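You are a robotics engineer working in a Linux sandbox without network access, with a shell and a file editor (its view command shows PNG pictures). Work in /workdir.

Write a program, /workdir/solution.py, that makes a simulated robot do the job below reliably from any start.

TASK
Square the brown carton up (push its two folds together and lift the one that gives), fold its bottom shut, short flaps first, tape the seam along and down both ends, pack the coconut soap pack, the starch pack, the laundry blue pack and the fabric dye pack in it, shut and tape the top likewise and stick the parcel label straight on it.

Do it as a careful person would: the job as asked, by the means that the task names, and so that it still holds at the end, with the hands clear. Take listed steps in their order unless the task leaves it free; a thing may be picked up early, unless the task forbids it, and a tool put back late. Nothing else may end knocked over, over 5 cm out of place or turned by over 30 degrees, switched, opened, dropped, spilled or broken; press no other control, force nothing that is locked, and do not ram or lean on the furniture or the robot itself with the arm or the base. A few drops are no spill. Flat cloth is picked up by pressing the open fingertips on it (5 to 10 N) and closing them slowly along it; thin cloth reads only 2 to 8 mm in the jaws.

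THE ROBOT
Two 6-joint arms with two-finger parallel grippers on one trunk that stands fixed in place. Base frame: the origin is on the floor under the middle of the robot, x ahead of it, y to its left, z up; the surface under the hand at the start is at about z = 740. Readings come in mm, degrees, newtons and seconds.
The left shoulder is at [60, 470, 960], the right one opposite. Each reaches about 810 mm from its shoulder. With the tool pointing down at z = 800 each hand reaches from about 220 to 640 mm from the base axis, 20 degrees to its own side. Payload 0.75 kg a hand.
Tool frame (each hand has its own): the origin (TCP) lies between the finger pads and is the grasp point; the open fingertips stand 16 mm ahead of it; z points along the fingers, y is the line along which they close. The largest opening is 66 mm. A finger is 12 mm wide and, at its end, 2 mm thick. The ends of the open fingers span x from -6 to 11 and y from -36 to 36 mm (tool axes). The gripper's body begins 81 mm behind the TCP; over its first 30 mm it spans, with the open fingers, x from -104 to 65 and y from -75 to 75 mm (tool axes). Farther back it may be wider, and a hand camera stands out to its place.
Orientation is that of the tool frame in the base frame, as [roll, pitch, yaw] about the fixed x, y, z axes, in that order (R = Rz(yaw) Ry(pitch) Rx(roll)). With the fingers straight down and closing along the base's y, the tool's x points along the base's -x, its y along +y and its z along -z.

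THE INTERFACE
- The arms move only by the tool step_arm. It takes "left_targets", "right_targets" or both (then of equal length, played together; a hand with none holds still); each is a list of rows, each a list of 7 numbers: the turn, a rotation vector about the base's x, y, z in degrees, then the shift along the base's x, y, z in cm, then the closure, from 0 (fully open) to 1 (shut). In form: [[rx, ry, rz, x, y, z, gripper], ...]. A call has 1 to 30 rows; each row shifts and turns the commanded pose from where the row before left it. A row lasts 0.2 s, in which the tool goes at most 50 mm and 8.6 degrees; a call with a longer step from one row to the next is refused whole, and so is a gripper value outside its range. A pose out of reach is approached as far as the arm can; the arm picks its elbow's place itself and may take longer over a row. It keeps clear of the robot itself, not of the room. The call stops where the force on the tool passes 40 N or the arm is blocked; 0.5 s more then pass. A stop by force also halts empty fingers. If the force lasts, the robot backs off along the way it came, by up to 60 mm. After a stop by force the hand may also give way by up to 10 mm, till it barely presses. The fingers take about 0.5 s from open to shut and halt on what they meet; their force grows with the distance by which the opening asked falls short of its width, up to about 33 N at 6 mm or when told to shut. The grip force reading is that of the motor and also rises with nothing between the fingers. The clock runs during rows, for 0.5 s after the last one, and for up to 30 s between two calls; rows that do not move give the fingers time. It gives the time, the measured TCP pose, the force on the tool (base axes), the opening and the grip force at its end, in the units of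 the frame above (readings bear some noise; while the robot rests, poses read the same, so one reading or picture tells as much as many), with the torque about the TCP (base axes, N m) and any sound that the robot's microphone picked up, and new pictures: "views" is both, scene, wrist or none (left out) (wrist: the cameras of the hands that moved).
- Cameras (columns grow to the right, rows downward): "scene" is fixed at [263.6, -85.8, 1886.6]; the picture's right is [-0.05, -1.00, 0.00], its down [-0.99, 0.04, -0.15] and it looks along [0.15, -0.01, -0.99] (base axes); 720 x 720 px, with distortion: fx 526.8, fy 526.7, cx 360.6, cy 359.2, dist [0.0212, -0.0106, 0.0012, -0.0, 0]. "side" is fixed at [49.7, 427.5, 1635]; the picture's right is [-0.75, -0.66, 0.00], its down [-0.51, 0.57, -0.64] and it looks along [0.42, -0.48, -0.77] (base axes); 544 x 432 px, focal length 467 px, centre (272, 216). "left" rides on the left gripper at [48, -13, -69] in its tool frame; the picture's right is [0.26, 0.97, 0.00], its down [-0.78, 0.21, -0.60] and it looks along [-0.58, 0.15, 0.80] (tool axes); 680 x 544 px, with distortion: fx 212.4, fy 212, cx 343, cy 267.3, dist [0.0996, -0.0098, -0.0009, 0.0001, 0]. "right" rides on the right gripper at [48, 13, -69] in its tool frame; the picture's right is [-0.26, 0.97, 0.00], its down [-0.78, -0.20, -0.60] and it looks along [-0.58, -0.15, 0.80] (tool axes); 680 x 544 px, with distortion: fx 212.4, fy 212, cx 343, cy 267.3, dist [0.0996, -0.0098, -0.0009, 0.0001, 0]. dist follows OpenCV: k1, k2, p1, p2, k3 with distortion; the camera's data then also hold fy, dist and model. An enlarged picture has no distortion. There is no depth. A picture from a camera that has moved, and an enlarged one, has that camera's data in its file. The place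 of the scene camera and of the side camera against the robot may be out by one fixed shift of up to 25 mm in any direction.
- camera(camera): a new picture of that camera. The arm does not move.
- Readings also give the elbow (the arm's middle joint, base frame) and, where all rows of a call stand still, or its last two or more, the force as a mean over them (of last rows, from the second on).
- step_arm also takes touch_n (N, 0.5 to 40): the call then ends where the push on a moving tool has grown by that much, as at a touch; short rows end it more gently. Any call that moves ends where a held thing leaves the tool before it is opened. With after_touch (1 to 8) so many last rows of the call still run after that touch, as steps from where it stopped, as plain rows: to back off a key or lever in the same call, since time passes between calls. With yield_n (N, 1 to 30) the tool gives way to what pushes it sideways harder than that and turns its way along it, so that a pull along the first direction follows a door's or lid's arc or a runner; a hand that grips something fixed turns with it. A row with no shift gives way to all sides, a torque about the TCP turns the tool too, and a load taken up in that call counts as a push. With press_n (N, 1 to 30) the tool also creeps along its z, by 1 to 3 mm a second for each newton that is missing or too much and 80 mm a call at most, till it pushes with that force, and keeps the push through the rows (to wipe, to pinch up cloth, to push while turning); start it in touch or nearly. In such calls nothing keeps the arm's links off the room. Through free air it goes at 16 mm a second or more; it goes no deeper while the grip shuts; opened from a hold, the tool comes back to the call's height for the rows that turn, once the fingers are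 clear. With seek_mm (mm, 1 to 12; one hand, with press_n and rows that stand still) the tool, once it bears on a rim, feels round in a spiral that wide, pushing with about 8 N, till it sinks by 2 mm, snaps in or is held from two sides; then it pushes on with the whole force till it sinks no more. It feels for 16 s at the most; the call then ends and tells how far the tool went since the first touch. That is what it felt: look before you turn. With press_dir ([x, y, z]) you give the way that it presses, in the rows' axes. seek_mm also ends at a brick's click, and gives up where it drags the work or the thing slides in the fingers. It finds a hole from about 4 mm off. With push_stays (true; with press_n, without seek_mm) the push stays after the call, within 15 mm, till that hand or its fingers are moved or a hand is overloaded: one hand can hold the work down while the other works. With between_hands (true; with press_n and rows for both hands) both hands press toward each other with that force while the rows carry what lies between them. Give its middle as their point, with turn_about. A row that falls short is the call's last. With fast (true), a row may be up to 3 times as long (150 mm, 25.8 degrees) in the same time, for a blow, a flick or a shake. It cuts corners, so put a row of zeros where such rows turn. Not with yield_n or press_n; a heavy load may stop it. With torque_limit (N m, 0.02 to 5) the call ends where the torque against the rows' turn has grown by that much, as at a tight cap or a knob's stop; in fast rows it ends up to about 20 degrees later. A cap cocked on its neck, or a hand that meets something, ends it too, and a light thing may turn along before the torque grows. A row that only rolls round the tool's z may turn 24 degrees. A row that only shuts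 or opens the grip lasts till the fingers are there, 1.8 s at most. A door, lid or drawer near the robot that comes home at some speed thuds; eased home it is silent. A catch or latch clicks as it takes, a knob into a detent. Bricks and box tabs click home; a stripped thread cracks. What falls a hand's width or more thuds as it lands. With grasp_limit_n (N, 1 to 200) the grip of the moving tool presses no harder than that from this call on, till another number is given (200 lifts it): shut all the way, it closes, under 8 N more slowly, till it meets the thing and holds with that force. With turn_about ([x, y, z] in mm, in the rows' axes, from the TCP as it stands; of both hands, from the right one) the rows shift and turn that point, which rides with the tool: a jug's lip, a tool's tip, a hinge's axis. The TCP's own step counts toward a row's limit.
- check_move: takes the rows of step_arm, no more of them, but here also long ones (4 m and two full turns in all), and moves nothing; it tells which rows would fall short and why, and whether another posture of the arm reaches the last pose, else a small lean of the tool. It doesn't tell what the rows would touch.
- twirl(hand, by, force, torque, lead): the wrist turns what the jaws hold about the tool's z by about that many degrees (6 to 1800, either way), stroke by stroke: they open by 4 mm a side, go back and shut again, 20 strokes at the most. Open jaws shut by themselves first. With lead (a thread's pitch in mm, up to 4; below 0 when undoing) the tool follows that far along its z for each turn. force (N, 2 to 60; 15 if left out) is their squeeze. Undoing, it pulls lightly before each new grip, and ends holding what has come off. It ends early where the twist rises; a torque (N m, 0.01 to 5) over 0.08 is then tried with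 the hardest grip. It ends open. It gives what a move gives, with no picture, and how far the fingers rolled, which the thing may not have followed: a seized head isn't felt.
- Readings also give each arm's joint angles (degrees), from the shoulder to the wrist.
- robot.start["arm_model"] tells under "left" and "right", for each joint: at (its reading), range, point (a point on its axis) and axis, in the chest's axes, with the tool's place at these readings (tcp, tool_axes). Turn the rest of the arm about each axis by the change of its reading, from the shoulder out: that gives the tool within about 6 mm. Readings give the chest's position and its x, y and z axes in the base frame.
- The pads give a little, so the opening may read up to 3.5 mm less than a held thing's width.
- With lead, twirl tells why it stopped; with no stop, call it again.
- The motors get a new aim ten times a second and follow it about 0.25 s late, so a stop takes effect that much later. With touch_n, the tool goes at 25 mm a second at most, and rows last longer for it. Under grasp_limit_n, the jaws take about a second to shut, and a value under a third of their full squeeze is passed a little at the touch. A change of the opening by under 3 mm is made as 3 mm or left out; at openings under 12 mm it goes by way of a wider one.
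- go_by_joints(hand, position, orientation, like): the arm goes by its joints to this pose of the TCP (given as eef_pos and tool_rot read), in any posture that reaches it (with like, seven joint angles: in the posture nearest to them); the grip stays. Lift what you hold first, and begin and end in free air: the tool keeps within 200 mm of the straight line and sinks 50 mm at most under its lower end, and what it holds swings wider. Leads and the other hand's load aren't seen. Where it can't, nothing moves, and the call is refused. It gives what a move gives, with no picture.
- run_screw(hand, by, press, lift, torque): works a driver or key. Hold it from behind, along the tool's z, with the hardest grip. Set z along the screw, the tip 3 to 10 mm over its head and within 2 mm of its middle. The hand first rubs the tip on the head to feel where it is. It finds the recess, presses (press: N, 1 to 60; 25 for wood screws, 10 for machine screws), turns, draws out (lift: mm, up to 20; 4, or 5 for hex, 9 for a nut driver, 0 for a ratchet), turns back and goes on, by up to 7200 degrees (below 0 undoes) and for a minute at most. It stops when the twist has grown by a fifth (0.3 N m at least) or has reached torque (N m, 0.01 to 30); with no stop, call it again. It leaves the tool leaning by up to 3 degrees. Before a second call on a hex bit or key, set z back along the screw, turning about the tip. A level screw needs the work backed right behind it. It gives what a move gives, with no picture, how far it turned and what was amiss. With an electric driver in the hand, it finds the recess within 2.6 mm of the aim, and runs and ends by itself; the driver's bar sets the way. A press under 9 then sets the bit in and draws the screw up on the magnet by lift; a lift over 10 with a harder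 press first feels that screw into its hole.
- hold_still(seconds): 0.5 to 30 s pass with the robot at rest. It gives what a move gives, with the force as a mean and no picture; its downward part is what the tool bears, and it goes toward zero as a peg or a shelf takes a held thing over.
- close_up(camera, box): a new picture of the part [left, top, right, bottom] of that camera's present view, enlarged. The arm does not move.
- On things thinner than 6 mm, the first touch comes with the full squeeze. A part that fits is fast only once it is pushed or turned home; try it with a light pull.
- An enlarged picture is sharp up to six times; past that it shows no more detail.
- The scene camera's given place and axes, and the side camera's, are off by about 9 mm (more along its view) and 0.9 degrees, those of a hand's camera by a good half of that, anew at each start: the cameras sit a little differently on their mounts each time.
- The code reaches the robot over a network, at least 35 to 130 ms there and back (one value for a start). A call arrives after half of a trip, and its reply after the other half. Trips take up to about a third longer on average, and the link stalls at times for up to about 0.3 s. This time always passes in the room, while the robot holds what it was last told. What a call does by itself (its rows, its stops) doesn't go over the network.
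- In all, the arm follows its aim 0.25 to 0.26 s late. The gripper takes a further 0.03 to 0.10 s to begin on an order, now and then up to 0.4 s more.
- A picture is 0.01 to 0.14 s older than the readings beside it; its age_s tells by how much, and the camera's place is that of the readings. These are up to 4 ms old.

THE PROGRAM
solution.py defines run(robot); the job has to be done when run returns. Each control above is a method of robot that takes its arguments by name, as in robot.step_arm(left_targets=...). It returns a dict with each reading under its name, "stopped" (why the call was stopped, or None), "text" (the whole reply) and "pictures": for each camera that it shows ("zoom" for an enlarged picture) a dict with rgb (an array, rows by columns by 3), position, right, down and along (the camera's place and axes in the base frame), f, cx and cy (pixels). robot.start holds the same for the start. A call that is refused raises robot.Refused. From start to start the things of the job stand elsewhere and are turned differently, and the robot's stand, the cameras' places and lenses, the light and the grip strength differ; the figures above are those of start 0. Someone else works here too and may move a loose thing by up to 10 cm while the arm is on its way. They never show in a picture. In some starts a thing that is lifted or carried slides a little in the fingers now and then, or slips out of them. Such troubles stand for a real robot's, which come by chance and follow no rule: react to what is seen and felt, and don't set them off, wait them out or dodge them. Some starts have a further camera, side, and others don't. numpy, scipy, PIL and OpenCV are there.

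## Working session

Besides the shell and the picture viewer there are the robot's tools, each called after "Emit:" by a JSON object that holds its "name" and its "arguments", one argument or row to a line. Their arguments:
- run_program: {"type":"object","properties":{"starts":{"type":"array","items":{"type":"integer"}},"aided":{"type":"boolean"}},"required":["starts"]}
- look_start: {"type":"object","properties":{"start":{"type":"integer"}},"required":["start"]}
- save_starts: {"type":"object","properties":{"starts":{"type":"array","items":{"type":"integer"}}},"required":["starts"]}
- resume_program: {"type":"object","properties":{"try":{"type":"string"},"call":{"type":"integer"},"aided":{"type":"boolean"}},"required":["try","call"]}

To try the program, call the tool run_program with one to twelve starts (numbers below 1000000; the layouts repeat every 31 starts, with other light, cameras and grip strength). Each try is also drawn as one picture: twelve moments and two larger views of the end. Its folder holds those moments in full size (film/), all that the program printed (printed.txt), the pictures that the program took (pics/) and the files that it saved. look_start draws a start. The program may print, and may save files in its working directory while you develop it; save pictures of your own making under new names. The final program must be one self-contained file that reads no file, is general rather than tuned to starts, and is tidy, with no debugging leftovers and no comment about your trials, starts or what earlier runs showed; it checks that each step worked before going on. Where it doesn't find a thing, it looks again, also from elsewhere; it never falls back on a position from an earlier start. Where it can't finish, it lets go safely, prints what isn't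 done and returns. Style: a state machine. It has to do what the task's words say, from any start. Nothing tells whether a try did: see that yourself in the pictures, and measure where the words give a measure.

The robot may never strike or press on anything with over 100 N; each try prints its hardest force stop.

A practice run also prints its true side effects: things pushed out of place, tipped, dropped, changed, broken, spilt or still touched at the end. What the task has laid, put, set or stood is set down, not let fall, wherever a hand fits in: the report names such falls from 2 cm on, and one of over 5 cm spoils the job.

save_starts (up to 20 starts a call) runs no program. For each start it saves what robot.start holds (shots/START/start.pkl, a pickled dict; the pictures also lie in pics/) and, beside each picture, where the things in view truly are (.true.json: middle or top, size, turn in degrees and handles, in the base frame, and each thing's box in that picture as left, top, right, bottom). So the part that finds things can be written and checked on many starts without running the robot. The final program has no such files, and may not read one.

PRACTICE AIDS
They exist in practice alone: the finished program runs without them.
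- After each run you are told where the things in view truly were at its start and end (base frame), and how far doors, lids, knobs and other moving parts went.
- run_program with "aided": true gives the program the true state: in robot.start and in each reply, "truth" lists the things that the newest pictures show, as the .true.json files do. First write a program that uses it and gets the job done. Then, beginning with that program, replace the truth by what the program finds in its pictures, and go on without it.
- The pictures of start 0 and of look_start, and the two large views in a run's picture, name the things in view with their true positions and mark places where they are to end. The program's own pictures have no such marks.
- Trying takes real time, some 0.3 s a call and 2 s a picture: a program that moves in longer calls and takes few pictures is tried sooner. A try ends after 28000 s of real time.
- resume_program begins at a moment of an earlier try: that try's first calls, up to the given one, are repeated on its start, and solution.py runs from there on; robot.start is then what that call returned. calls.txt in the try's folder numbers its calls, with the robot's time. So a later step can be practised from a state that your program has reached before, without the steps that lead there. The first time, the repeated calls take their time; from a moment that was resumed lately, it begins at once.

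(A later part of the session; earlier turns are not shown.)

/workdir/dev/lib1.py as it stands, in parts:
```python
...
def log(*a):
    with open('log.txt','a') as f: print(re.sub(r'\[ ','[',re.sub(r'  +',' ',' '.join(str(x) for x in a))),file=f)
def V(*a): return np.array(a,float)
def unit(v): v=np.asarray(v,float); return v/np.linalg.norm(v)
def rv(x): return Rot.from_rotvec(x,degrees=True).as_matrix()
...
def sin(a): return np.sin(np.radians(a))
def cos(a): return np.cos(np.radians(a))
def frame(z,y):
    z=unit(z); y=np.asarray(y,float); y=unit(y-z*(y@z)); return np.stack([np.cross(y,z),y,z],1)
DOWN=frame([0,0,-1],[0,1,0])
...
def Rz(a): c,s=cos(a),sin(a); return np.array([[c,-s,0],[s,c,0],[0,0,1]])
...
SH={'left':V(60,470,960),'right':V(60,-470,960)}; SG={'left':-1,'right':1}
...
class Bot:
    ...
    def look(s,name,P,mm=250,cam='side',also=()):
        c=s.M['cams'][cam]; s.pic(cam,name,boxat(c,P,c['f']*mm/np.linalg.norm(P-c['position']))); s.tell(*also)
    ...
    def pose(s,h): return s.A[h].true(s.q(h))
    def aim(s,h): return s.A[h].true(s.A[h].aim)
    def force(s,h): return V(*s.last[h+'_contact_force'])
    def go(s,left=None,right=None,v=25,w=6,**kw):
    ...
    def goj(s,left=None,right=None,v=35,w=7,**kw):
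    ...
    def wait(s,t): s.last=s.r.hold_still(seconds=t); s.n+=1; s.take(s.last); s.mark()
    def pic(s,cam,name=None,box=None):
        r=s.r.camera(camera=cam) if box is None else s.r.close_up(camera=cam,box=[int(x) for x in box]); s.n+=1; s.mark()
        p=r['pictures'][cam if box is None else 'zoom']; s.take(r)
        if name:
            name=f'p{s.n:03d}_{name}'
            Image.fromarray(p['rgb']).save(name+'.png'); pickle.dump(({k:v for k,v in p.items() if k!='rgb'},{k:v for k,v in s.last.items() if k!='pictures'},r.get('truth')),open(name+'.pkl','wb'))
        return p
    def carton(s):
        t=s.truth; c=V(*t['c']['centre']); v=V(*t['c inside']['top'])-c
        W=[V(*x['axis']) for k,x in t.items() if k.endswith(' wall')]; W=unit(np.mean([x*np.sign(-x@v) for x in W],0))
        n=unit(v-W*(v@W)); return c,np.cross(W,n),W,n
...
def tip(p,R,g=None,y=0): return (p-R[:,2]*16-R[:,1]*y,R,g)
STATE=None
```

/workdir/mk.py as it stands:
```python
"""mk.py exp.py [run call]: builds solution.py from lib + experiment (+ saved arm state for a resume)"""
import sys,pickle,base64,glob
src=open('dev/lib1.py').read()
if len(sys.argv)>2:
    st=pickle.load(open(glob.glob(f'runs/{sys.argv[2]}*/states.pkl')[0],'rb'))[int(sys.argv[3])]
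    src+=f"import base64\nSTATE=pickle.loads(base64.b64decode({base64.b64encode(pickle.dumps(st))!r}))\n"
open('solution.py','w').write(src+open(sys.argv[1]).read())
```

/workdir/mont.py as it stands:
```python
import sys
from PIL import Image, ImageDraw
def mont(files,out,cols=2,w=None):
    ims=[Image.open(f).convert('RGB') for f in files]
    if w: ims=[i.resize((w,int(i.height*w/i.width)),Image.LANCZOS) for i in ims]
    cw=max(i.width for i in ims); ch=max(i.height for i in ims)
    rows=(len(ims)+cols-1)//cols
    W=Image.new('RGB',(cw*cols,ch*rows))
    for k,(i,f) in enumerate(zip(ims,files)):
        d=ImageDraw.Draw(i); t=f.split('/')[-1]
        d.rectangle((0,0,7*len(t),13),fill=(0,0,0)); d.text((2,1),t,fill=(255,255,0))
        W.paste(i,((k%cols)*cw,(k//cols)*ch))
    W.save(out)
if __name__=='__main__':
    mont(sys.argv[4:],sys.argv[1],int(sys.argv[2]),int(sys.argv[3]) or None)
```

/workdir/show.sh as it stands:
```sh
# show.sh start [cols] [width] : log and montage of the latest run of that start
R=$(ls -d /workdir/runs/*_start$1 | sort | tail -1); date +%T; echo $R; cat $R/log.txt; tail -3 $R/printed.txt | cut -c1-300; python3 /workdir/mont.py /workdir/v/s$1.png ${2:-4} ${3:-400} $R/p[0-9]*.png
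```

View /workdir/v/a.png

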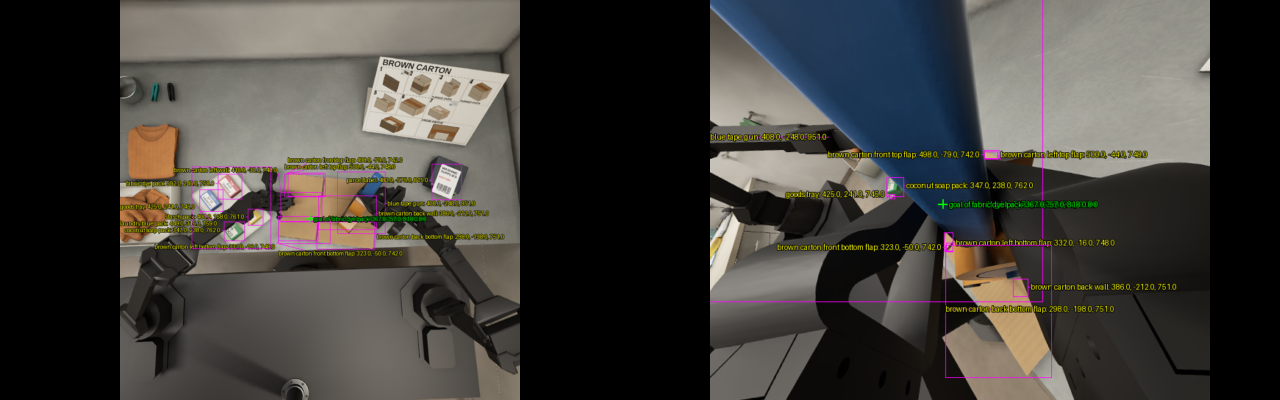

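```bash
cd /workdir
cat > dev/steps.py <<'E'
def flat(v): v=np.array(v,float); v[2]=0; return unit(v)
def lean(h,p,t,y=None):
    d=flat(p-SH[h]); return frame(-Z*cos(t)+d*sin(t),np.cross(Z,d) if y is None else y)
def nearer(p): return min(SH,key=lambda h:np.linalg.norm((p-SH[h])[:2]))
def park(b,*hs): b.goj(**{h:(V(330,-380*SG[h],1050),DOWN) for h in hs})
def view(b,n,P=None,mm=230,also=()):
    if P is None: c,u,w,n_=b.carton(); P=c+n_*75
    b.look(n,P,mm,'side',also)
def skew(b):
    t=b.truth; return np.mean([t[k]['now'] if 'left' in k or 'right' in k else 180-t[k]['now'] for k in t if k.endswith(' wall')])
def square(b):
    c=b.M['T0']['c']; C=V(*c['centre']); C[2]=740; u=Rz(c['yaw'])@X; w=np.cross(Z,u)
    P=lambda a,z,s=0: C+u*a+Z*z+w*s
    RL=frame(-Z*cos(28)+u*sin(28),-u); rr=lambda t: frame(-Z*cos(t)-u*sin(t),-w); RR=rr(0)
    b.goj(left=tip(P(-120,100),RL,1.0),right=tip(P(276,100),RR,.3))
    b.go(left=tip(P(-120,15),RL),right=tip(P(276,15),RR),v=15)
    b.go(left=tip(P(-120,-2),RL),right=tip(P(276,3),RR),v=5)
    x=258; b.go(right=tip(P(x,3),RR),v=5)
    err=lambda: (b.pose('right')[0]-b.aim('right')[0])@u
    while err()<12 and x>225: x-=5; b.go(right=tip(P(x,3),RR),v=5)
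    view(b,'b')
    for z in (10,17,24,31):
        b.go(right=tip(P(x,z),RR),v=4); view(b,'z%d'%z)
        if skew(b)>5: break
    else: raise AssertionError('no pop')
    arc=lambda a: tip(P(min(x,118+150*cos(a)-12),150*sin(a)-8),rr(np.interp(a,[20,60],[0,25])))
    b.go(right=[arc(a) for a in (25,35,45,55,65,72)],v=10); view(b,'s70')
    b.go(right=tip(P(215,145),rr(25)),v=10); view(b,'t0')
    b.go(left=tip(P(-160,100),RL),right=tip(P(230,220),rr(25)),v=15); view(b,'t1')
    b.go(left=tip(P(-160,230),RL))
def shear(b,amax):
    c,u,w,n=b.carton(); a0=skew(b); C=c-Z*1.75; h=nearer(C+u*75*cos(a0)); o=60*SG[h]; R=lean(h,C,30)
    top=lambda a,d: tip(C+u*(o+150*cos(a))+Z*(150*sin(a)+7+d),R,1.)
    b.goj(**{h:top(a0,40)}); b.go(**{h:top(a0,-3)},v=8)
    b.go(**{h:[top(a,-3) for a in np.linspace(a0,amax,8)]},v=8); view(b,'o%d'%amax)
    b.go(**{h:[top(a,-3) for a in np.linspace(amax,amax-8,3)]+[top(amax-8,60)]},v=8); b.wait(1); view(b,'r%d'%amax)
def claw(h,O,F,e,beta,gap,at=(0,0)):
    u=F[:,0]*SG[h]; e=F@e; R=frame(-u*cos(beta)-e*sin(beta),np.cross(u,e))
    k=R[:,0]@-u; p=O+F@V(0,*at)+u*(113.5+gap+8.5*abs(k))-R[:,0]*2.5
    return tip(p,R,0.)
def carry(b,poses,**kw):
    b.go(**{h:[claw(h,*p) for p in poses] for h in SH},**kw)
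def stand(b,goal,yaw):
    c,u,w,n=b.carton(); O=c+n*76.75; F=np.stack([u,w,n],1); e=V(0,-sin(30),cos(30))
    b.goj(**{h:claw(h,O+Z*120,F,e,35,25) for h in SH})
    carry(b,[(O,F,e,35,25)],v=15); carry(b,[(O,F,e,35,-5)],v=5); view(b,'sq')
    F1=Rz(yaw)@np.stack([X,-Z,Y],1); r=Rot.from_matrix(F1@F.T).as_rotvec(degrees=True); O1=V(*goal,740+127.5)
    carry(b,[(O+Z*90,F,e,35,-5)],v=10); view(b,'up')
    carry(b,[(O+Z*90+(O1+Z*40-O-Z*90)*k,rv(r*k)@F,e,35,-5) for k in np.linspace(0,1,19)[1:]],v=15); view(b,'turned')
    carry(b,[(O1-Z*2,F1,e,35,-5)],v=6); carry(b,[(O1,F1,e,35,25)],v=6); view(b,'stood')
    carry(b,[(O1+Z*120,F1,e,35,40)])
def upright(b):
    c,u,w,n=b.carton(); O=c+n*76.75; u=flat(u); u=u*np.sign(-u[1]); return O,u,np.cross(Z,u)
def shorts(b,amax):
    O,u,n=upright(b)
    def at(h,a,r,off=0):
        s=u*SG[h]; R=frame(-Z*cos(30)-s*sin(30),np.cross(s,Z)); d=Z*cos(a)-s*sin(a); m=s*cos(a)+Z*sin(a)
        return tip(O+Z*46.5+s*110+d*r+m*(3.5+6+off),R,.6)
    b.goj(**{h:at(h,0,130,20) for h in SH}); b.go(**{h:at(h,0,55,15) for h in SH},v=15)
    for am in amax:
        b.go(**{h:[at(h,a,np.interp(a,[0,90],[55,42])) for a in np.linspace(0,am,10)] for h in SH},v=10); view(b,'f%d'%am)
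        b.go(**{h:[at(h,a,np.interp(a,[0,90],[55,42])) for a in np.linspace(am,0,6)] for h in SH},v=15); b.wait(1); view(b,'fr%d'%am)
    b.go(**{h:at(h,0,150,20) for h in SH})
E
cat > dev/e9.py <<'E'
def run(robot):
    b=Bot(robot,STATE)
    try:
        square(b); shear(b,100); park(b,'left','right')
        stand(b,{0:(380,-180),4:(380,-30),15:(380,-60)}[b.M['start']],-90)
        shorts(b,(90,115,135))
    except AssertionError as e: log('ERR',e)
E
sed -i "s#src=open('dev/lib1.py').read()#src=open('dev/lib1.py').read()+open('dev/steps.py').read()#" mk.py; python3 mk.py dev/e9.py
```

```text
(no output)
```

Emit:
{"name": "run_program", "arguments": {
  "starts": [0],
  "aided": true
}}

```text
start 0: the program ran to its end; ended at 18 s after 18 calls; force stops 0; side effects: carton is still touched; carton back is still touched; picture: runs/012_start0/film.png
truly, at the start (base frame, mm): brown carton middle [407.0, -59.0, 742.0], turned -99.0 degrees; coconut soap pack middle [347.0, 238.0, 762.0], turned 37.0 degrees; brown carton inside top [363.0, -53.0, 818.0], turned -99.0 degrees; starch pack middle [400.0, 168.0, 761.0], turned 37.0 degrees; laundry blue pack middle [449.0, 315.0, 759.0], turned 37.0 degrees; fabric dye pack middle [502.0, 245.0, 758.0], turned 37.0 degrees; parcel label middle [483.0, -575.0, 815.0], turned -115.0 degrees; goods tray middle [425.0, 241.0, 745.0], turned -53.0 degrees; brown carton back bottom flap middle [296.0, -194.0, 751.0], turned to 0.0 degrees (shut 90.0, open 0.0); brown carton back wall middle [384.0, -208.0, 751.0], turned to 178.0 degrees (shut 90.0, open 0.0); brown carton front bottom flap middle [319.0, -46.0, 742.0], turned to 0.0 degrees (shut 90.0, open 0.0); brown carton left bottom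 flap middle [328.0, -12.0, 748.0], turned to 0.0 degrees (shut 90.0, open 0.0); brown carton left wall middle [412.0, -25.0, 748.0], turned to 2.0 degrees (shut 90.0, open 0.0); brown carton back top flap middle [472.0, -221.0, 751.0], turned to 0.0 degrees (shut 90.0, open 0.0); brown carton front top flap middle [495.0, -73.0, 742.0], turned to 0.0 degrees (shut 90.0, open 0.0); brown carton left top flap middle [496.0, -38.0, 748.0], turned to 0.0 degrees (shut 90.0, open 0.0)
truly, at the end (base frame, mm): brown carton middle [412.0, -49.0, 751.0], turned -99.0 degrees; coconut soap pack middle [347.0, 238.0, 762.0], turned 37.0 degrees; brown carton inside top [369.0, -36.0, 827.0], turned -99.0 degrees; starch pack middle [400.0, 168.0, 761.0], turned 37.0 degrees; laundry blue pack middle [449.0, 315.0, 759.0], turned 37.0 degrees; fabric dye pack middle [502.0, 245.0, 758.0], turned 37.0 degrees; parcel label middle [483.0, -575.0, 815.0], turned -115.0 degrees; brown carton right wall middle [383.0, -231.0, 767.0], turned to 2.0 degrees (shut 90.0, open 0.0); brown carton left wall middle [418.0, -14.0, 755.0], turned to 2.0 degrees (shut 90.0, open 0.0); brown carton back wall middle [389.0, -195.0, 771.0], turned to 178.0 degrees (shut 90.0, open 0.0); brown carton right top flap middle [467.0, -244.0, 767.0], turned to -0.0 degrees (shut 90.0, open 0.0); brown carton left top flap middle [502.0, -27.0, 755.0], turned to 0.0 degrees (shut 90.0, open 0.0); brown carton right bottom flap middle [299.0, -217.0, 767.0], turned to -0.0 degrees (shut 90.0, open 0.0); brown carton left bottom flap middle [334.0, 0.0, 754.0], turned to 0.0 degrees (shut 90.0, open 0.0); brown carton back top flap middle [476.0, -210.0, 771.0], turned to 0.0 degrees (shut 90.0, open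 0.0); brown carton back bottom flap middle [301.0, -181.0, 771.0], turned to 0.0 degrees (shut 90.0, open 0.0)
truly, parts that move: brown carton back bottom flap turns from 90 (shut) to 0 (open) degrees: 0 at the start, 0 to 0 on the way, 0 at the end; brown carton back wall turns from 90 (shut) to 0 (open) degrees: 178 at the start, 178 to 178 on the way, 178 at the end; brown carton front bottom flap turns from 90 (shut) to 0 (open) degrees: 0 at the start, 0 to 0 on the way, 0 at the end; brown carton left bottom flap turns from 90 (shut) to 0 (open) degrees: 0 at the start, 0 to 0 on the way, 0 at the end; brown carton left wall turns from 90 (shut) to 0 (open) degrees: 2 at the start, 2 to 2 on the way, 2 at the end; brown carton back top flap turns from 90 (shut) to 0 (open) degrees: 0 at the start, 0 to 0 on the way, 0 at the end; brown carton front top flap turns from 90 (shut) to 0 (open) degrees: 0 at the start, 0 to 0 on the way, 0 at the end; brown carton left top flap turns from 90 (shut) to 0 (open) degrees: 0 at the start, 0 to 0 on the way, 0 at the end
```

```bash
cd /workdir && sh show.sh 0 5 330 | sed 's/ T\[[^]]*\]//; s/ q\[.*//'
```

```text
16:23:16
/workdir/runs/012_start0
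#3 t7 l p[428 66 855] e[1 -1 1] er0.2 F[-9 7 2] g0.0
#3 t7 r p[364 -333 854] e[0 -2 -2] er0.4 F[2 0 4] g45.9
#4 t8 l p[426 66 769] e[-1 -1 -1] er0.2 F[1 -1 4] g0.0
#4 t8 r p[362 -333 769] e[-2 -1 -2] er0.8 F[3 2 4] g45.9
#5 t10 l p[427 65 755] e[0 -2 3] er0.2 F[-11 10 8] g0.0
#5 t10 r p[361 -333 756] e[-3 -1 -3] er0.9 F[0 0 4] g45.9
#6 t11 r p[367 -316 757] e[1 -2 -2] er0.2 F[-8 -6 5] g45.9
#7 t12 r p[367 -315 757] e[0 -6 -2] er0.6 F[-9 -12 6] g45.9
#8 t13 r p[369 -314 756] e[0 -10 -3] er1.0 F[-11 -16 9] g46.2
#9 t14 r p[369 -312 756] e[0 -13 -3] er1.4 F[-13 -21 10] g45.9
 TRUTH backB=0 backT=0 backW=178 frontB=0 frontT=0 leftB=0 leftT=0 leftW=2 ('c', [411, -50, 742], -99.0, 0)
#11 t15 r p[369 -311 761] e[0 -12 -5] er1.6 F[-1 -12 -9] g45.9
 TRUTH backB=0 backT=0 backW=178 frontB=0 frontT=0 leftB=0 leftT=0 leftW=2 ('c', [411, -49, 744], -99.0, 1)
#13 t16 r p[369 -310 770] e[0 -11 -3] er1.4 F[-2 -11 -8] g45.9
 TRUTH backB=0 backT=0 backW=178 frontB=0 frontT=0 leftB=0 leftT=0 leftW=2 ('c', [412, -49, 746], -99.0, 2)
#15 t17 r p[369 -309 777] e[0 -10 -3] er1.3 F[-4 -12 -8] g45.9
 TRUTH backB=0 backT=0 backW=178 frontB=0 frontT=0 leftB=0 leftT=0 leftW=2 ('c', [412, -49, 748], -99.0, 3)
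#17 t18 r p[370 -309 785] e[1 -10 -2] er1.2 F[-3 -11 -8] g45.9
 TRUTH backB=0 backT=0 backW=178 frontB=0 frontT=0 leftB=0 leftT=0 leftW=2 ('c', [412, -49, 751], -99.0, 4)
ERR no pop
```

View /workdir/v/s0.png

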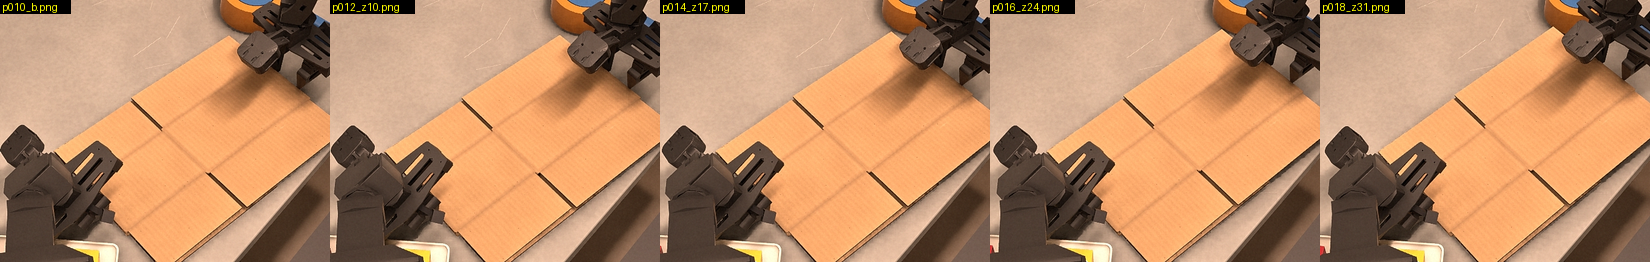

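```bash
cd /workdir && cat > dev/e10.py <<'E'
def run(robot):
    b=Bot(robot,STATE); st=b.M['start']
    RLf=lambda u,t: frame(-Z*cos(t)+u*sin(t),-u)
    for name,z0,lift in {0:(('open',3,8),('wedge',6,8),('wedge',2,8)),15:(('open',8,5),('open',3,20),('wedge8',3,8))}[st]:
        C=V(*b.truth['c']['centre']); C[2]=740; u=Rz(b.truth['c']['yaw'])@X; w=np.cross(Z,u)
        P=lambda a,z,s=0: C+u*a+Z*z+w*s
        RL=RLf(u,28); RR,g={'open':(frame(-Z,-w),.3),'wedge':(RLf(u,-28),1.),'wedge8':(RLf(u,-8),1.)}[name]
        log('CASE',name,z0,lift)
        b.goj(left=tip(P(-117,60),RL,1.0),right=tip(P(274,60),RR,g),say=False)
        b.go(left=tip(P(-117,-2),RL),right=tip(P(274,z0+2),RR),v=8,say=False)
        x=248; b.go(right=tip(P(x,z0+2),RR),v=5,say=False)
        while x>190:
            x-=7; r=b.go(right=tip(P(x,z0+2+lift),RR),v=4,say=False); b.pic('right'); a=skew(b)
            p,R=b.pose('right'); p=p+R[:,2]*16-C; l,R=b.pose('left'); l=l+R[:,2]*16-C
            log(x,'R',V(p@u,p[2]),'L',V(l@u,l[2]),'F',(b.force('right')@u).round(),(b.force('left')@u).round(),'a',round(a,1),'tilt',b.truth['c']['tilt'])
            if a>5: view(b,'pop'); return
            if r['stopped'] or np.linalg.norm(b.force('right'))>35: break
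        view(b,name)
        b.go(right=tip(P(255,z0),RR),v=8,say=False); b.go(right=tip(P(280,z0),RR),v=8,say=False)
        b.go(left=tip(P(-130,60),RL),right=tip(P(280,60),RR),say=False); b.pic('right')
E
python3 mk.py dev/e10.py
```

```text
(no output)
```

Emit:
{"name": "run_program", "arguments": {
  "starts": [0,15],
  "aided": true
}}

```text
start 0: the program ran to its end; ended at 53 s after 54 calls; force stops 0; side effects: carton is still touched; picture: runs/013_start0/film.png
truly, at the start (base frame, mm): brown carton middle [407.0, -59.0, 742.0], turned -99.0 degrees; coconut soap pack middle [347.0, 238.0, 762.0], turned 37.0 degrees; brown carton inside top [363.0, -53.0, 818.0], turned -99.0 degrees; starch pack middle [400.0, 168.0, 761.0], turned 37.0 degrees; laundry blue pack middle [449.0, 315.0, 759.0], turned 37.0 degrees; fabric dye pack middle [502.0, 245.0, 758.0], turned 37.0 degrees; parcel label middle [483.0, -575.0, 815.0], turned -115.0 degrees; goods tray middle [425.0, 241.0, 745.0], turned -53.0 degrees; brown carton back bottom flap middle [296.0, -194.0, 751.0], turned to 0.0 degrees (shut 90.0, open 0.0); brown carton back wall middle [384.0, -208.0, 751.0], turned to 178.0 degrees (shut 90.0, open 0.0); brown carton front bottom flap middle [319.0, -46.0, 742.0], turned to 0.0 degrees (shut 90.0, open 0.0); brown carton left bottom flap middle [328.0, -12.0, 748.0], turned to 0.0 degrees (shut 90.0, open 0.0); brown carton left wall middle [412.0, -25.0, 748.0], turned to 2.0 degrees (shut 90.0, open 0.0); brown carton back top flap middle [472.0, -221.0, 751.0], turned to 0.0 degrees (shut 90.0, open 0.0); brown carton front top flap middle [495.0, -73.0, 742.0], turned to 0.0 degrees (shut 90.0, open 0.0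); brown carton left top flap middle [496.0, -38.0, 748.0], turned to 0.0 degrees (shut 90.0, open 0.0)
truly, at the end (base frame, mm): brown carton middle [391.0, -5.0, 781.0], turned -111.0 degrees; coconut soap pack middle [352.0, 243.0, 762.0], turned 39.0 degrees; brown carton inside top [352.0, -1.0, 860.0], turned -111.0 degrees; starch pack middle [407.0, 175.0, 761.0], turned 39.0 degrees; laundry blue pack middle [451.0, 324.0, 759.0], turned 39.0 degrees; fabric dye pack middle [506.0, 256.0, 758.0], turned 39.0 degrees; parcel label middle [483.0, -575.0, 815.0], turned -115.0 degrees; brown carton left wall middle [404.0, 27.0, 792.0], turned to 2.0 degrees (shut 90.0, open 0.0); brown carton left top flap middle [483.0, -3.0, 785.0], turned to -1.2 degrees (shut 90.0, open 0.0); brown carton left bottom flap middle [325.0, 56.0, 800.0], turned to -0.2 degrees (shut 90.0, open 0.0); brown carton right top flap middle [404.0, -206.0, 751.0], turned to 2.0 degrees (shut 90.0, open 0.0); brown carton right wall middle [325.0, -176.0, 757.0], turned to 2.0 degrees (shut 90.0, open 0.0); brown carton front top flap middle [474.0, -36.0, 774.0], turned to 1.1 degrees (shut 90.0, open 0.0); brown carton front bottom flap middle [309.0, 26.0, 789.0], turned to 0.2 degrees (shut 90.0, open 0.0); goods tray middle [429.0, 250.0, 745.0], turned -51.0 degrees; brown carton back top flap middle [421.0, -176.0, 762.0], turned to -1.7 degrees (shut 90.0, open 0.0)
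truly, parts that move: brown carton back bottom flap turns from 90 (shut) to 0 (open) degrees: 0 at the start, 0 to 0 on the way, 0 at the end; brown carton back wall turns from 90 (shut) to 0 (open) degrees: 178 at the start, 178 to 178 on the way, 178 at the end; brown carton front bottom flap turns from 90 (shut) to 0 (open) degrees: 0 at the start, 0 to 0.2 on the way, 0.2 at the end; brown carton left bottom flap turns from 90 (shut) to 0 (open) degrees: 0 at the start, -0.2 to 0 on the way, -0.2 at the end; brown carton left wall turns from 90 (shut) to 0 (open) degrees: 2 at the start, 2 to 2 on the way, 2 at the end; brown carton back top flap turns from 90 (shut) to 0 (open) degrees: 0 at the start, -3.1 to 0 on the way, -1.7 at the end; brown carton front top flap turns from 90 (shut) to 0 (open) degrees: 0 at the start, 0 to 3.8 on the way, 1.1 at the end; brown carton left top flap turns from 90 (shut) to 0 (open) degrees: 0 at the start, -3.2 to 0 on the way, -1.2 at the end

start 15: the program ran to its end; ended at 55 s after 60 calls; force stops 0; side effects: carton is still touched; picture: runs/013_start15/film.png
truly, at the start (base frame, mm): brown carton middle [446.0, -10.0, 742.0], turned -90.0 degrees; coconut soap pack middle [427.0, 347.0, 762.0], turned -34.0 degrees; brown carton inside top [401.0, -10.0, 818.0], turned -90.0 degrees; starch pack middle [377.0, 274.0, 761.0], turned -34.0 degrees; laundry blue pack middle [533.0, 274.0, 759.0], turned -34.0 degrees; fabric dye pack middle [483.0, 202.0, 758.0], turned -34.0 degrees; parcel label middle [420.0, -522.0, 815.0], turned -90.0 degrees; brown carton back bottom flap middle [357.0, -160.0, 751.0], turned to 0.0 degrees (shut 90.0, open 0.0); brown carton back wall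 middle [446.0, -160.0, 751.0], turned to 178.0 degrees (shut 90.0, open 0.0); brown carton front bottom flap middle [357.0, -10.0, 742.0], turned to 0.0 degrees (shut 90.0, open 0.0); brown carton left bottom flap middle [361.0, 25.0, 748.0], turned to 0.0 degrees (shut 90.0, open 0.0); goods tray middle [455.0, 274.0, 745.0], turned -124.0 degrees; brown carton left wall middle [446.0, 25.0, 748.0], turned to 2.0 degrees (shut 90.0, open 0.0); brown carton back top flap middle [535.0, -160.0, 751.0], turned to 0.0 degrees (shut 90.0, open 0.0); brown carton front top flap middle [535.0, -10.0, 742.0], turned to 0.0 degrees (shut 90.0, open 0.0); brown carton left top flap middle [531.0, 25.0, 748.0], turned to 0.0 degrees (shut 90.0, open 0.0)
truly, at the end (base frame, mm): brown carton middle [444.0, 49.0, 779.0], turned -87.0 degrees; coconut soap pack middle [420.0, 365.0, 762.0], turned -28.0 degrees; brown carton inside top [400.0, 35.0, 854.0], turned -87.0 degrees; starch pack middle [380.0, 287.0, 761.0], turned -28.0 degrees; laundry blue pack middle [534.0, 305.0, 759.0], turned -28.0 degrees; fabric dye pack middle [491.0, 257.0, 758.0], turned -28.0 degrees; parcel label middle [420.0, -522.0, 815.0], turned -90.0 degrees; brown carton left wall middle [443.0, 83.0, 791.0], turned to 2.0 degrees (shut 90.0, open 0.0); brown carton left bottom flap middle [358.0, 78.0, 791.0], turned to -1.3 degrees (shut 90.0, open 0.0); brown carton left top flap middle [527.0, 87.0, 792.0], turned to -0.9 degrees (shut 90.0, open 0.0); blue tape gun middle [450.0, -369.0, 769.0], turned -1.0 degrees; brown carton right wall middle [454.0, -134.0, 751.0], turned to 2.0 degrees (shut 90.0, open 0.0); goods tray middle [457.0, 296.0, 745.0], turned -118.0 degrees; brown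 carton front bottom flap middle [356.0, 45.0, 779.0], turned to 1.3 degrees (shut 90.0, open 0.0); brown carton front top flap middle [533.0, 54.0, 780.0], turned to 0.8 degrees (shut 90.0, open 0.0); brown carton right bottom flap middle [369.0, -138.0, 752.0], turned to 1.2 degrees (shut 90.0, open 0.0)
truly, parts that move: brown carton back bottom flap turns from 90 (shut) to 0 (open) degrees: 0 at the start, -1.4 to 0 on the way, -1.4 at the end; brown carton back wall turns from 90 (shut) to 0 (open) degrees: 178 at the start, 178 to 178 on the way, 178 at the end; brown carton front bottom flap turns from 90 (shut) to 0 (open) degrees: 0 at the start, 0 to 1.9 on the way, 1.3 at the end; brown carton left bottom flap turns from 90 (shut) to 0 (open) degrees: 0 at the start, -4.1 to 0 on the way, -1.3 at the end; brown carton left wall turns from 90 (shut) to 0 (open) degrees: 2 at the start, 2 to 2 on the way, 2 at the end; brown carton back top flap turns from 90 (shut) to 0 (open) degrees: 0 at the start, -0.1 to 0 on the way, -0.1 at the end; brown carton front top flap turns from 90 (shut) to 0 (open) degrees: 0 at the start, 0 to 1.7 on the way, 0.8 at the end; brown carton left top flap turns from 90 (shut) to 0 (open) degrees: 0 at the start, -1.6 to 0 on the way, -0.9 at the end
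```

```bash
cd /workdir && sh show.sh 0 5 330 | grep -v TRUTH;  sh show.sh 15 5 330 | grep -v TRUTH
```

```text
16:29:24
/workdir/runs/013_start0
CASE open 3 8
241 R [256.8 7.7] L [-118.8 1.8] F 17.0 -12.0 a 2.0 tilt 0
234 R [253.8 7.7] L [-121.8 1.8] F 27.0 -12.0 a 2.0 tilt 0
227 R [251.8 5.9] L [-123.3 1.8] F 32.0 -11.0 a 2.0 tilt 1
220 R [248.4 4.3] L [-128. 1.] F 35.0 -15.0 a 2.0 tilt 1
CASE wedge 6 8
241 R [250.2 12.3] L [-121.5 0.9] F 14.0 -11.0 a 2.0 tilt 1
234 R [246.5 10.3] L [-125.9 0.7] F 22.0 -12.0 a 2.0 tilt 1
227 R [243. 8.1] L [-129. 1.9] F 26.0 -16.0 a 2.0 tilt 0
220 R [238.9 7.6] L [-132.8 1.5] F 30.0 -16.0 a 2.0 tilt 0
213 R [236.1 6.2] L [-135.7 1.3] F 34.0 -18.0 a 2.0 tilt 0
CASE wedge 2 8
241 R [251.3 6.7] L [-123.4 7.9] F 15.0 -11.0 a 2.0 tilt 4
234 R [246.7 5.1] L [-128.1 7.9] F 23.0 -13.0 a 2.0 tilt 5
227 R [242.9 3.3] L [-131.6 7.7] F 29.0 -15.0 a 2.0 tilt 5
220 R [238.4 1.9] L [-136.2 7.5] F 33.0 -18.0 a 2.0 tilt 5
213 R [234.5 0.8] L [-139.7 7.7] F 38.0 -19.0 a 2.0 tilt 5
16:29:25
/workdir/runs/013_start15
CASE open 8 5
241 R [256.6 12.5] L [-117.2 2.4] F 16.0 -11.0 a 2.0 tilt 0
234 R [254.4 11. ] L [-119. 2.8] F 22.0 -13.0 a 2.0 tilt 0
227 R [252.8 9.9] L [-121.2 2.7] F 26.0 -15.0 a 2.0 tilt 0
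220 R [250.4 10.3] L [-122.8 2.6] F 29.0 -16.0 a 2.0 tilt 0
213 R [249.1 8.8] L [-124.1 2.9] F 34.0 -17.0 a 2.0 tilt 0
CASE open 3 20
241 R [256.9 20.1] L [-116.6 2.7] F 11.0 -8.0 a 2.0 tilt 2
234 R [254.9 23. ] L [-119. 2.5] F 22.0 -10.0 a 2.0 tilt 3
227 R [252.7 22.3] L [-121. 2.5] F 26.0 -12.0 a 2.0 tilt 3
220 R [250.7 21.3] L [-123.3 2.3] F 29.0 -13.0 a 2.0 tilt 2
213 R [248.6 20.6] L [-124.8 2.2] F 32.0 -15.0 a 2.0 tilt 2
206 R [246.8 20.3] L [-127. 2.1] F 35.0 -16.0 a 2.0 tilt 2
CASE wedge8 3 8
241 R [258.4 9.2] L [-116.3 6.2] F 13.0 -9.0 a 2.0 tilt 4
234 R [256.1 10.3] L [-118.6 6. ] F 21.0 -10.0 a 2.0 tilt 5
227 R [253.8 9. ] L [-120.9 5.1] F 25.0 -13.0 a 2.0 tilt 5
220 R [252.5 9.2] L [-121.8 5. ] F 29.0 -14.0 a 2.0 tilt 5
213 R [251.9 8.2] L [-123.1 5. ] F 32.0 -15.0 a 2.0 tilt 5
206 R [251. 8.1] L [-124.4 5. ] F 36.0 -17.0 a 2.0 tilt 5
```

```bash
cd /workdir && python3 mont.py v/a.png 3 544 runs/009_start0/p017_s010.png runs/009_start0/p019_s030.png runs/009_start0/p021_s060.png runs/009_start0/p023_s090.png runs/009_start0/p029_t1.png runs/013_start0/p018*.png; grep -E "TRUTH|STOP|#" runs/006_start0/log.txt | cut -c1-150 | head -30; ls runs/013_start0/*.png
```

```text
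#1 t2.2 l p[425.2  86.4 855.7] e[-4.1  4.6  1.6] er[ 0.2  0.4 -0. ] F[-8.9  7.   1.6] g0.0 q[37 34 85 32 52 11]
#1 t2.2 r p[ 357.3 -348.   854.6] e[-3.9 -0.1  0.5] er[0.5 0.8 0.2] F[ 9.7  1.2 -3.7] g0.0 q[  6   5 133  42  44 -17]
#2 t3.8 l p[429.5  83.5 784.8] e[0.2 1.7 5.7] er[-0.4 -0.2  0.5] F[ 2.4 -1.2  5.5] g0.0 q[37 42 86 37 44  4]
#2 t3.8 r p[ 359.8 -349.1  787.6] e[-1.4 -1.2  8.5] er[ 0.8 -0.8 -0.2] F[2.4 0.2 4.9] g0.0 q[  5  17 135  58  33 -38]
#3 t4.5 l p[429.2  83.5 774.5] e[-0.1  1.7  5.4] er[-0.4 -0.1  0.5] F[2.4 0.2 4.8] g0.0 q[37 43 86 38 43  2]
#3 t4.5 r p[ 359.8 -349.2  777.6] e[-1.4 -1.3  8.5] er[ 0.8 -0.8 -0.3] F[1.9 0.3 3.7] g0.0 q[  5  19 136  61  32 -41]
#4 t5.3 l p[428.7  83.8 769.4] e[-0.6  2.   5.3] er[-0.4 -0.1  0.5] F[-1.7  1.5  5.4] g0.0 q[37 44 86 38 42  2]
#4 t5.3 r p[ 358.5 -349.2  771.1] e[-2.7 -1.3  7. ] er[ 0.8 -0.5 -0.3] F[-1.  -1.4  4.7] g0.0 q[  5  20 136  63  32 -42]
#5 t6.1 l p[428.6  84.1 763.9] e[-0.7  2.3  4.8] er[-0.4 -0.1  0.5] F[-0.3  0.5  4.2] g0.0 q[37 44 86 38 42  1]
#5 t6.1 r p[ 358.2 -349.   766.2] e[-3.  -1.1  7.1] er[ 0.8 -0.5 -0.3] F[-1.7 -0.2  5. ] g0.0 q[  5  22 136  64  31 -44]
#6 t6.8 l p[427.8  84.4 757.5] e[-1.5  2.6  3.4] er[-0.3  0.   0.5] F[-2.6  2.7  4.8] g0.0 q[37 45 86 39 41  1]
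#6 t6.8 r p[ 357.6 -349.1  761.2] e[-3.6 -1.2  7.1] er[ 0.8 -0.5 -0.3] F[-1.7  0.3  5.5] g0.0 q[  5  22 136  66  31 -46]
#7 t7.6 l p[428.1  84.4 754.9] e[-1.2  2.6  5.8] er[-0.4 -0.   0.4] F[-2.5  3.9  6.9] g0.0 q[37 45 86 39 41  0]
#7 t7.6 r p[ 356.7 -349.4  756. ] e[-4.5 -1.5  6.9] er[ 0.8 -0.3 -0.2] F[-5.9 -1.6  8.4] g0.0 q[  5  24 136  67  30 -47]
#8 t8.4 l p[428.6  84.1 754.5] e[-0.7  2.3 10.4] er[-0.6 -0.1  0.4] F[-10.9  11.5  14.4] g0.0 q[37 45 86 40 41  0]
#8 t8.4 r p[ 357.3 -349.4  755.5] e[-3.9 -1.5 11.4] er[ 0.9 -0.8  0.3] F[-16.4 -12.4  31.9] g0.0 q[  5  24 136  68  30 -49]
   TRUTH {'left wall': 2.0, 'left b': 0.0, 'left t': 0.0, 'back wall': 178.0, 'front b': 0.0, 'front t': 0.0, 'back b': 0.0} [('c', [407.0, -59.0, 742
  STOP stopped in row 3 (right hand): the force on the tool passed its limit at 48 N (the readings are from after the stop); the commanded pose is now
#10 t9.7 l p[429.4  81.3 754.9] e[0.6 2.7 9.9] er[-0.7  0.2  0.6] F[ 5.9 -3.6  1.1] g0.0 q[37 46 85 40 41  1]
#10 t9.7 r p[ 358.8 -347.9  757.6] e[-3.  -3.4 12.4] er[ 1.  -1.1  0. ] F[-0.2  1.   1.4] g0.0 q[  5  23 136  68  30 -48]
   TRUTH {'left wall': 2.0, 'left b': 0.0, 'left t': 0.0, 'back wall': 178.0, 'front b': 0.0, 'front t': 0.0, 'back b': 0.0} [('c', [407.0, -59.0, 742
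#12 t11.8 l p[425.9  54.3 766.8] e[ 1.8  5.1 15.7] er[-1.  -0.5  0.9] F[-9.6  8.4  3.5] g0.0 q[40 46 82 37 42  6]
#12 t11.8 r p[ 357.2 -320.3  759.2] e[-9.5 -7.   5.1] er[ 0.8  0.4 -0. ] F[-3.2 -2.4 -4.3] g0.0 q[ 11  23 134  67  30 -42]
   TRUTH {'left wall': 2.0, 'left t': 0.0, 'left b': 0.0, 'back wall': 178.0, 'front t': 0.0, 'front b': 0.0, 'back b': 0.0, 'back t': 0.0} [('c', [40
#14 t13.1 r p[ 358.2 -304.7  767.8] e[-11.2  -8.    2. ] er[ 0.5  0.8 -0. ] F[-0.7 -1.3 -6.4] g0.0 q[ 14  22 133  64  30 -35]
   TRUTH {'left wall': 2.0, 'left b': 0.0, 'left t': 0.0, 'back wall': 178.0, 'front b': 0.0, 'front t': 0.0, 'back b': 0.0, 'back t': 0.0} [('c', [41
#16 t14.9 r p[ 363.9 -290.8  807.9] e[-7.8 -8.8  1.3] er[ 0.3  0.6 -0.1] F[-1.6 -0.8 -8. ] g0.0 q[ 16  15 131  53  33 -19]
   TRUTH {'left wall': 2.0, 'left b': 0.0, 'left t': 0.0, 'back wall': 178.0, 'front b': 0.0, 'front t': 0.0, 'back b': 0.0, 'back t': 0.0} [('c', [41
#18 t17.0 r p[ 371.5 -244.8  851.2] e[-7.3 -8.  -1.2] er[-0.   0.6 -0.1] F[-0.5 -0.8 -7.6] g0.0 q[ 24  11 124  42  36   0]
   TRUTH {'left wall': 2.0, 'left b': 0.0, 'left t': 0.0, 'back wall': 178.0, 'front b': 0.0, 'front t': 0.0, 'back b': 0.0, 'back t': 0.0} [('c', [41
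runs/013_start0/film.png
runs/013_start0/p014_open.png
runs/013_start0/p032_wedge.png
runs/013_start0/p050_wedge.pngTraceback (most recent call last):
  File "/workdir/mont.py", line 15, in <module>
    mont(sys.argv[4:],sys.argv[1],int(sys.argv[2]),int(sys.argv[3]) or None)
    ~~~~^^^^^^^^^^^^^^^^^^^^^^^^^^^^^^^^^^^^^^^^^^^^^^^^^^^^^^^^^^^^^^^^^^^^
  File "/workdir/mont.py", line 4, in mont
    ims=[Image.open(f).convert('RGB') for f in files]
         ~~~~~~~~~~^^^
    fp = builtins.open(filename, "rb")
FileNotFoundError: [Errno 2] No such file or directory: 'runs/013_start0/p018*.png'
```

View /workdir/v/a.png

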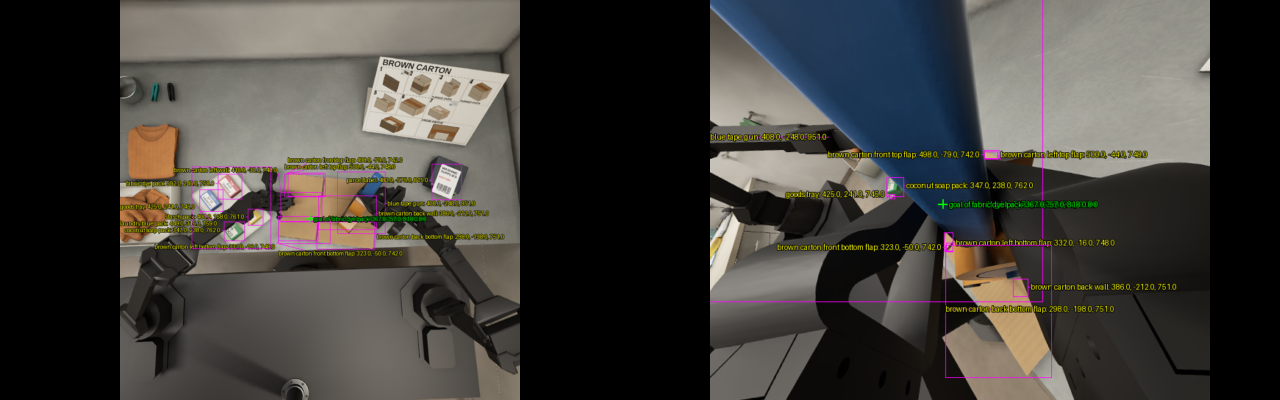

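```bash
cd /workdir && python3 mont.py v/a.png 3 544 runs/009_start0/p017_s010.png runs/009_start0/p019_s030.png runs/009_start0/p021_s060.png runs/009_start0/p023_s090.png runs/009_start0/p029_t1.png runs/013_start0/p032*.png; ls runs/013_start0/pics | head -50 | tr '\n' ' '
```

```text
000_left.json 000_left.png 000_right.json 000_right.png 000_scene.json 000_scene.png 000_side.json 000_side.png 009_right.json 009_right.png 011_right.json 011_right.png 013_right.json 013_right.png 015_right.json 015_right.png 016_zoom.json 016_zoom.png 021_right.json 021_right.png 028_right.json 028_right.png 030_right.json 030_right.png 032_right.json 032_right.png 034_right.json 034_right.png 036_right.json 036_right.png 037_zoom.json 037_zoom.png 042_right.json 042_right.png 048_right.json 048_right.png 050_right.json 050_right.png 053_right.json 053_right.png 055_right.json 055_right.png 057_right.json 057_right.png 058_zoom.json 058_zoom.png 063_right.json 063_right.png 
```

View /workdir/v/a.png

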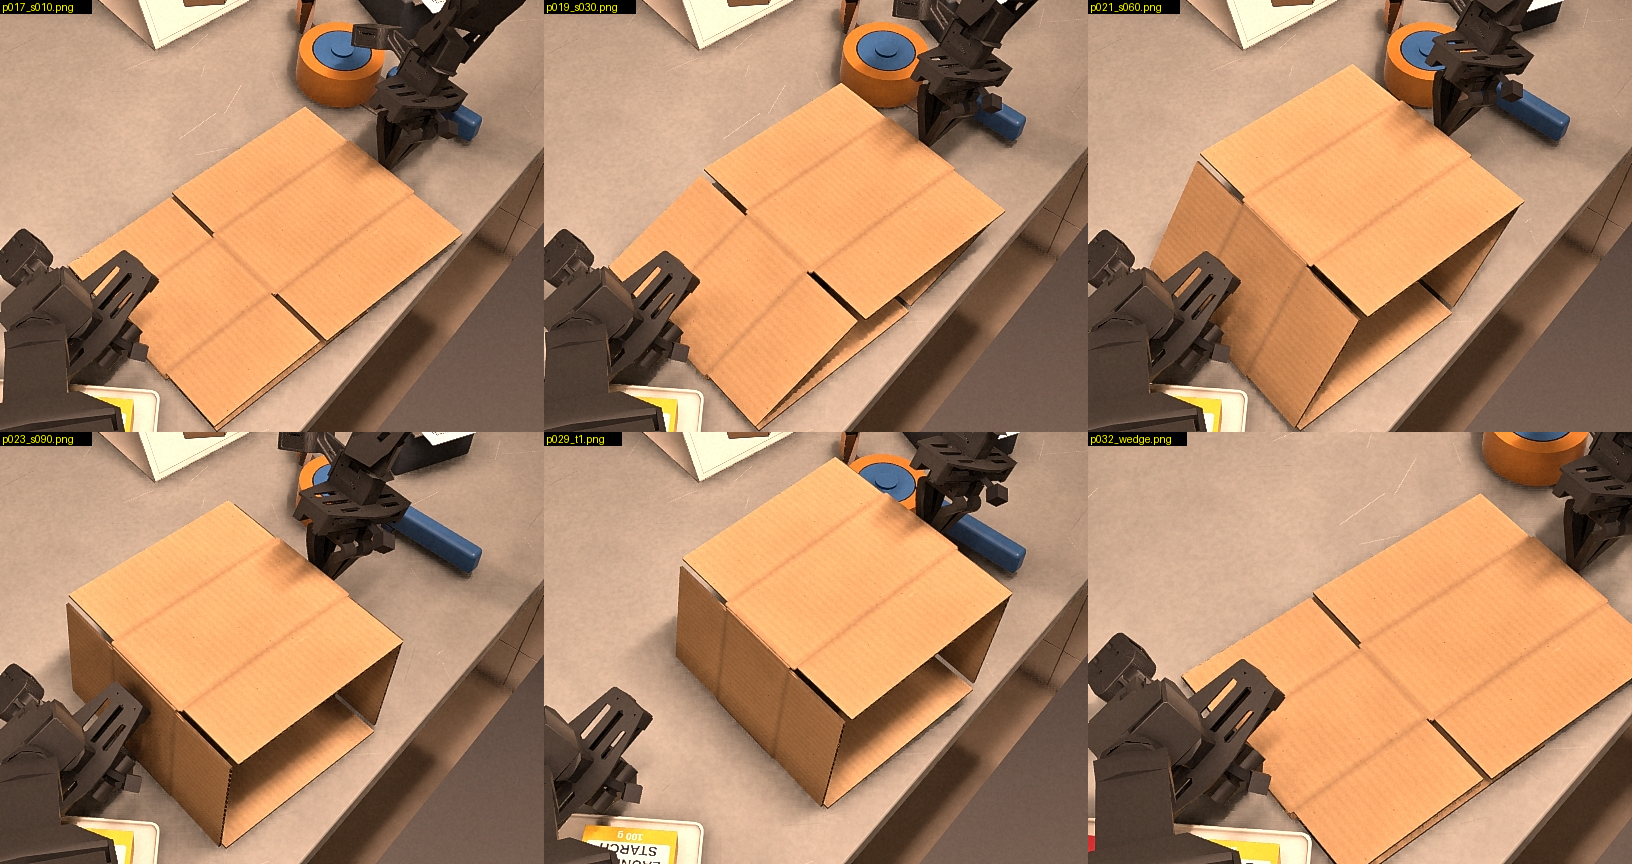

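```bash
cd /workdir && cat > dev/e10.py <<'E'
def run(robot):
    b=Bot(robot,STATE); st=b.M['start']; C0=V(*b.truth['c']['centre'])
    RLf=lambda u,t: frame(-Z*cos(t)+u*sin(t),-u)
    cases={0:(('wedge',28,-2,2),('wedge',28,1,2),('open',0,1,2)),15:(('open',0,-2,2),('open',0,1.5,7),('wedge',20,-2,2),('wedge',20,1.5,2)),4:(('open',20,-2,2),('open',20,1.5,2),('wedge',24,-2,2))}[st]
    for name,t,zl,z0 in cases:
        C=V(*b.truth['c']['centre']); C[2]=740; u=Rz(b.truth['c']['yaw'])@X; w=np.cross(Z,u); s0=0 if st==0 or (name=='open' and t==0) else -25
        P=lambda a,z: C+u*a+Z*z+w*s0
        RL=RLf(u,30); RR,g={'open':(frame(-Z*cos(t)-u*sin(t),-w),.7),'wedge':(RLf(u,-t),1.)}[name]; o=6 if name=='open' else 2
        log('CASE',name,t,zl,z0)
        b.goj(left=tip(P(-118,60),RL,1.0),right=tip(P(268+o,70),RR,g),say=False)
        b.go(left=tip(P(-118,zl),RL),right=tip(P(266+o,z0+3),RR),v=8,say=False)
        b.go(right=tip(P(244+o,z0+2),RR),v=5,say=False)
        for x,z in ((231,16),(225,26),(220,36),(215,46),(211,57),(208,70)):
            r=b.go(right=tip(P(x+o,z),RR),v=6,say=False); b.pic('right'); a=skew(b)
            p,R=b.pose('right'); p=p+R[:,2]*16-C; l,R=b.pose('left'); l=l+R[:,2]*16-C
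            log(x,'R',V(p@u,p[2]),'L',V(l@u,l[2]),'F',(b.force('right')@u).round(),(b.force('left')@u).round(),'a',round(a,1),'tilt',b.truth['c']['tilt'])
            if a>5: view(b,'pop'); return
            if r['stopped'] or np.linalg.norm(b.force('right'))>36: break
        b.go(right=tip(P(245+o,8),RR),v=8,say=False); b.go(right=tip(P(272+o,8),RR),v=8,say=False); b.go(right=tip(P(272+o,80),RR),say=False)
        b.go(left=[tip(P(-130,3),RL),tip(P(-114+(C0-C)@u,3),RL)],v=6,say=False)
        b.go(left=[tip(P(-125,3),RL),tip(P(-130,60),RL)],say=False); b.pic('right')
E
python3 mk.py dev/e10.py
```

```text
(no output)
```

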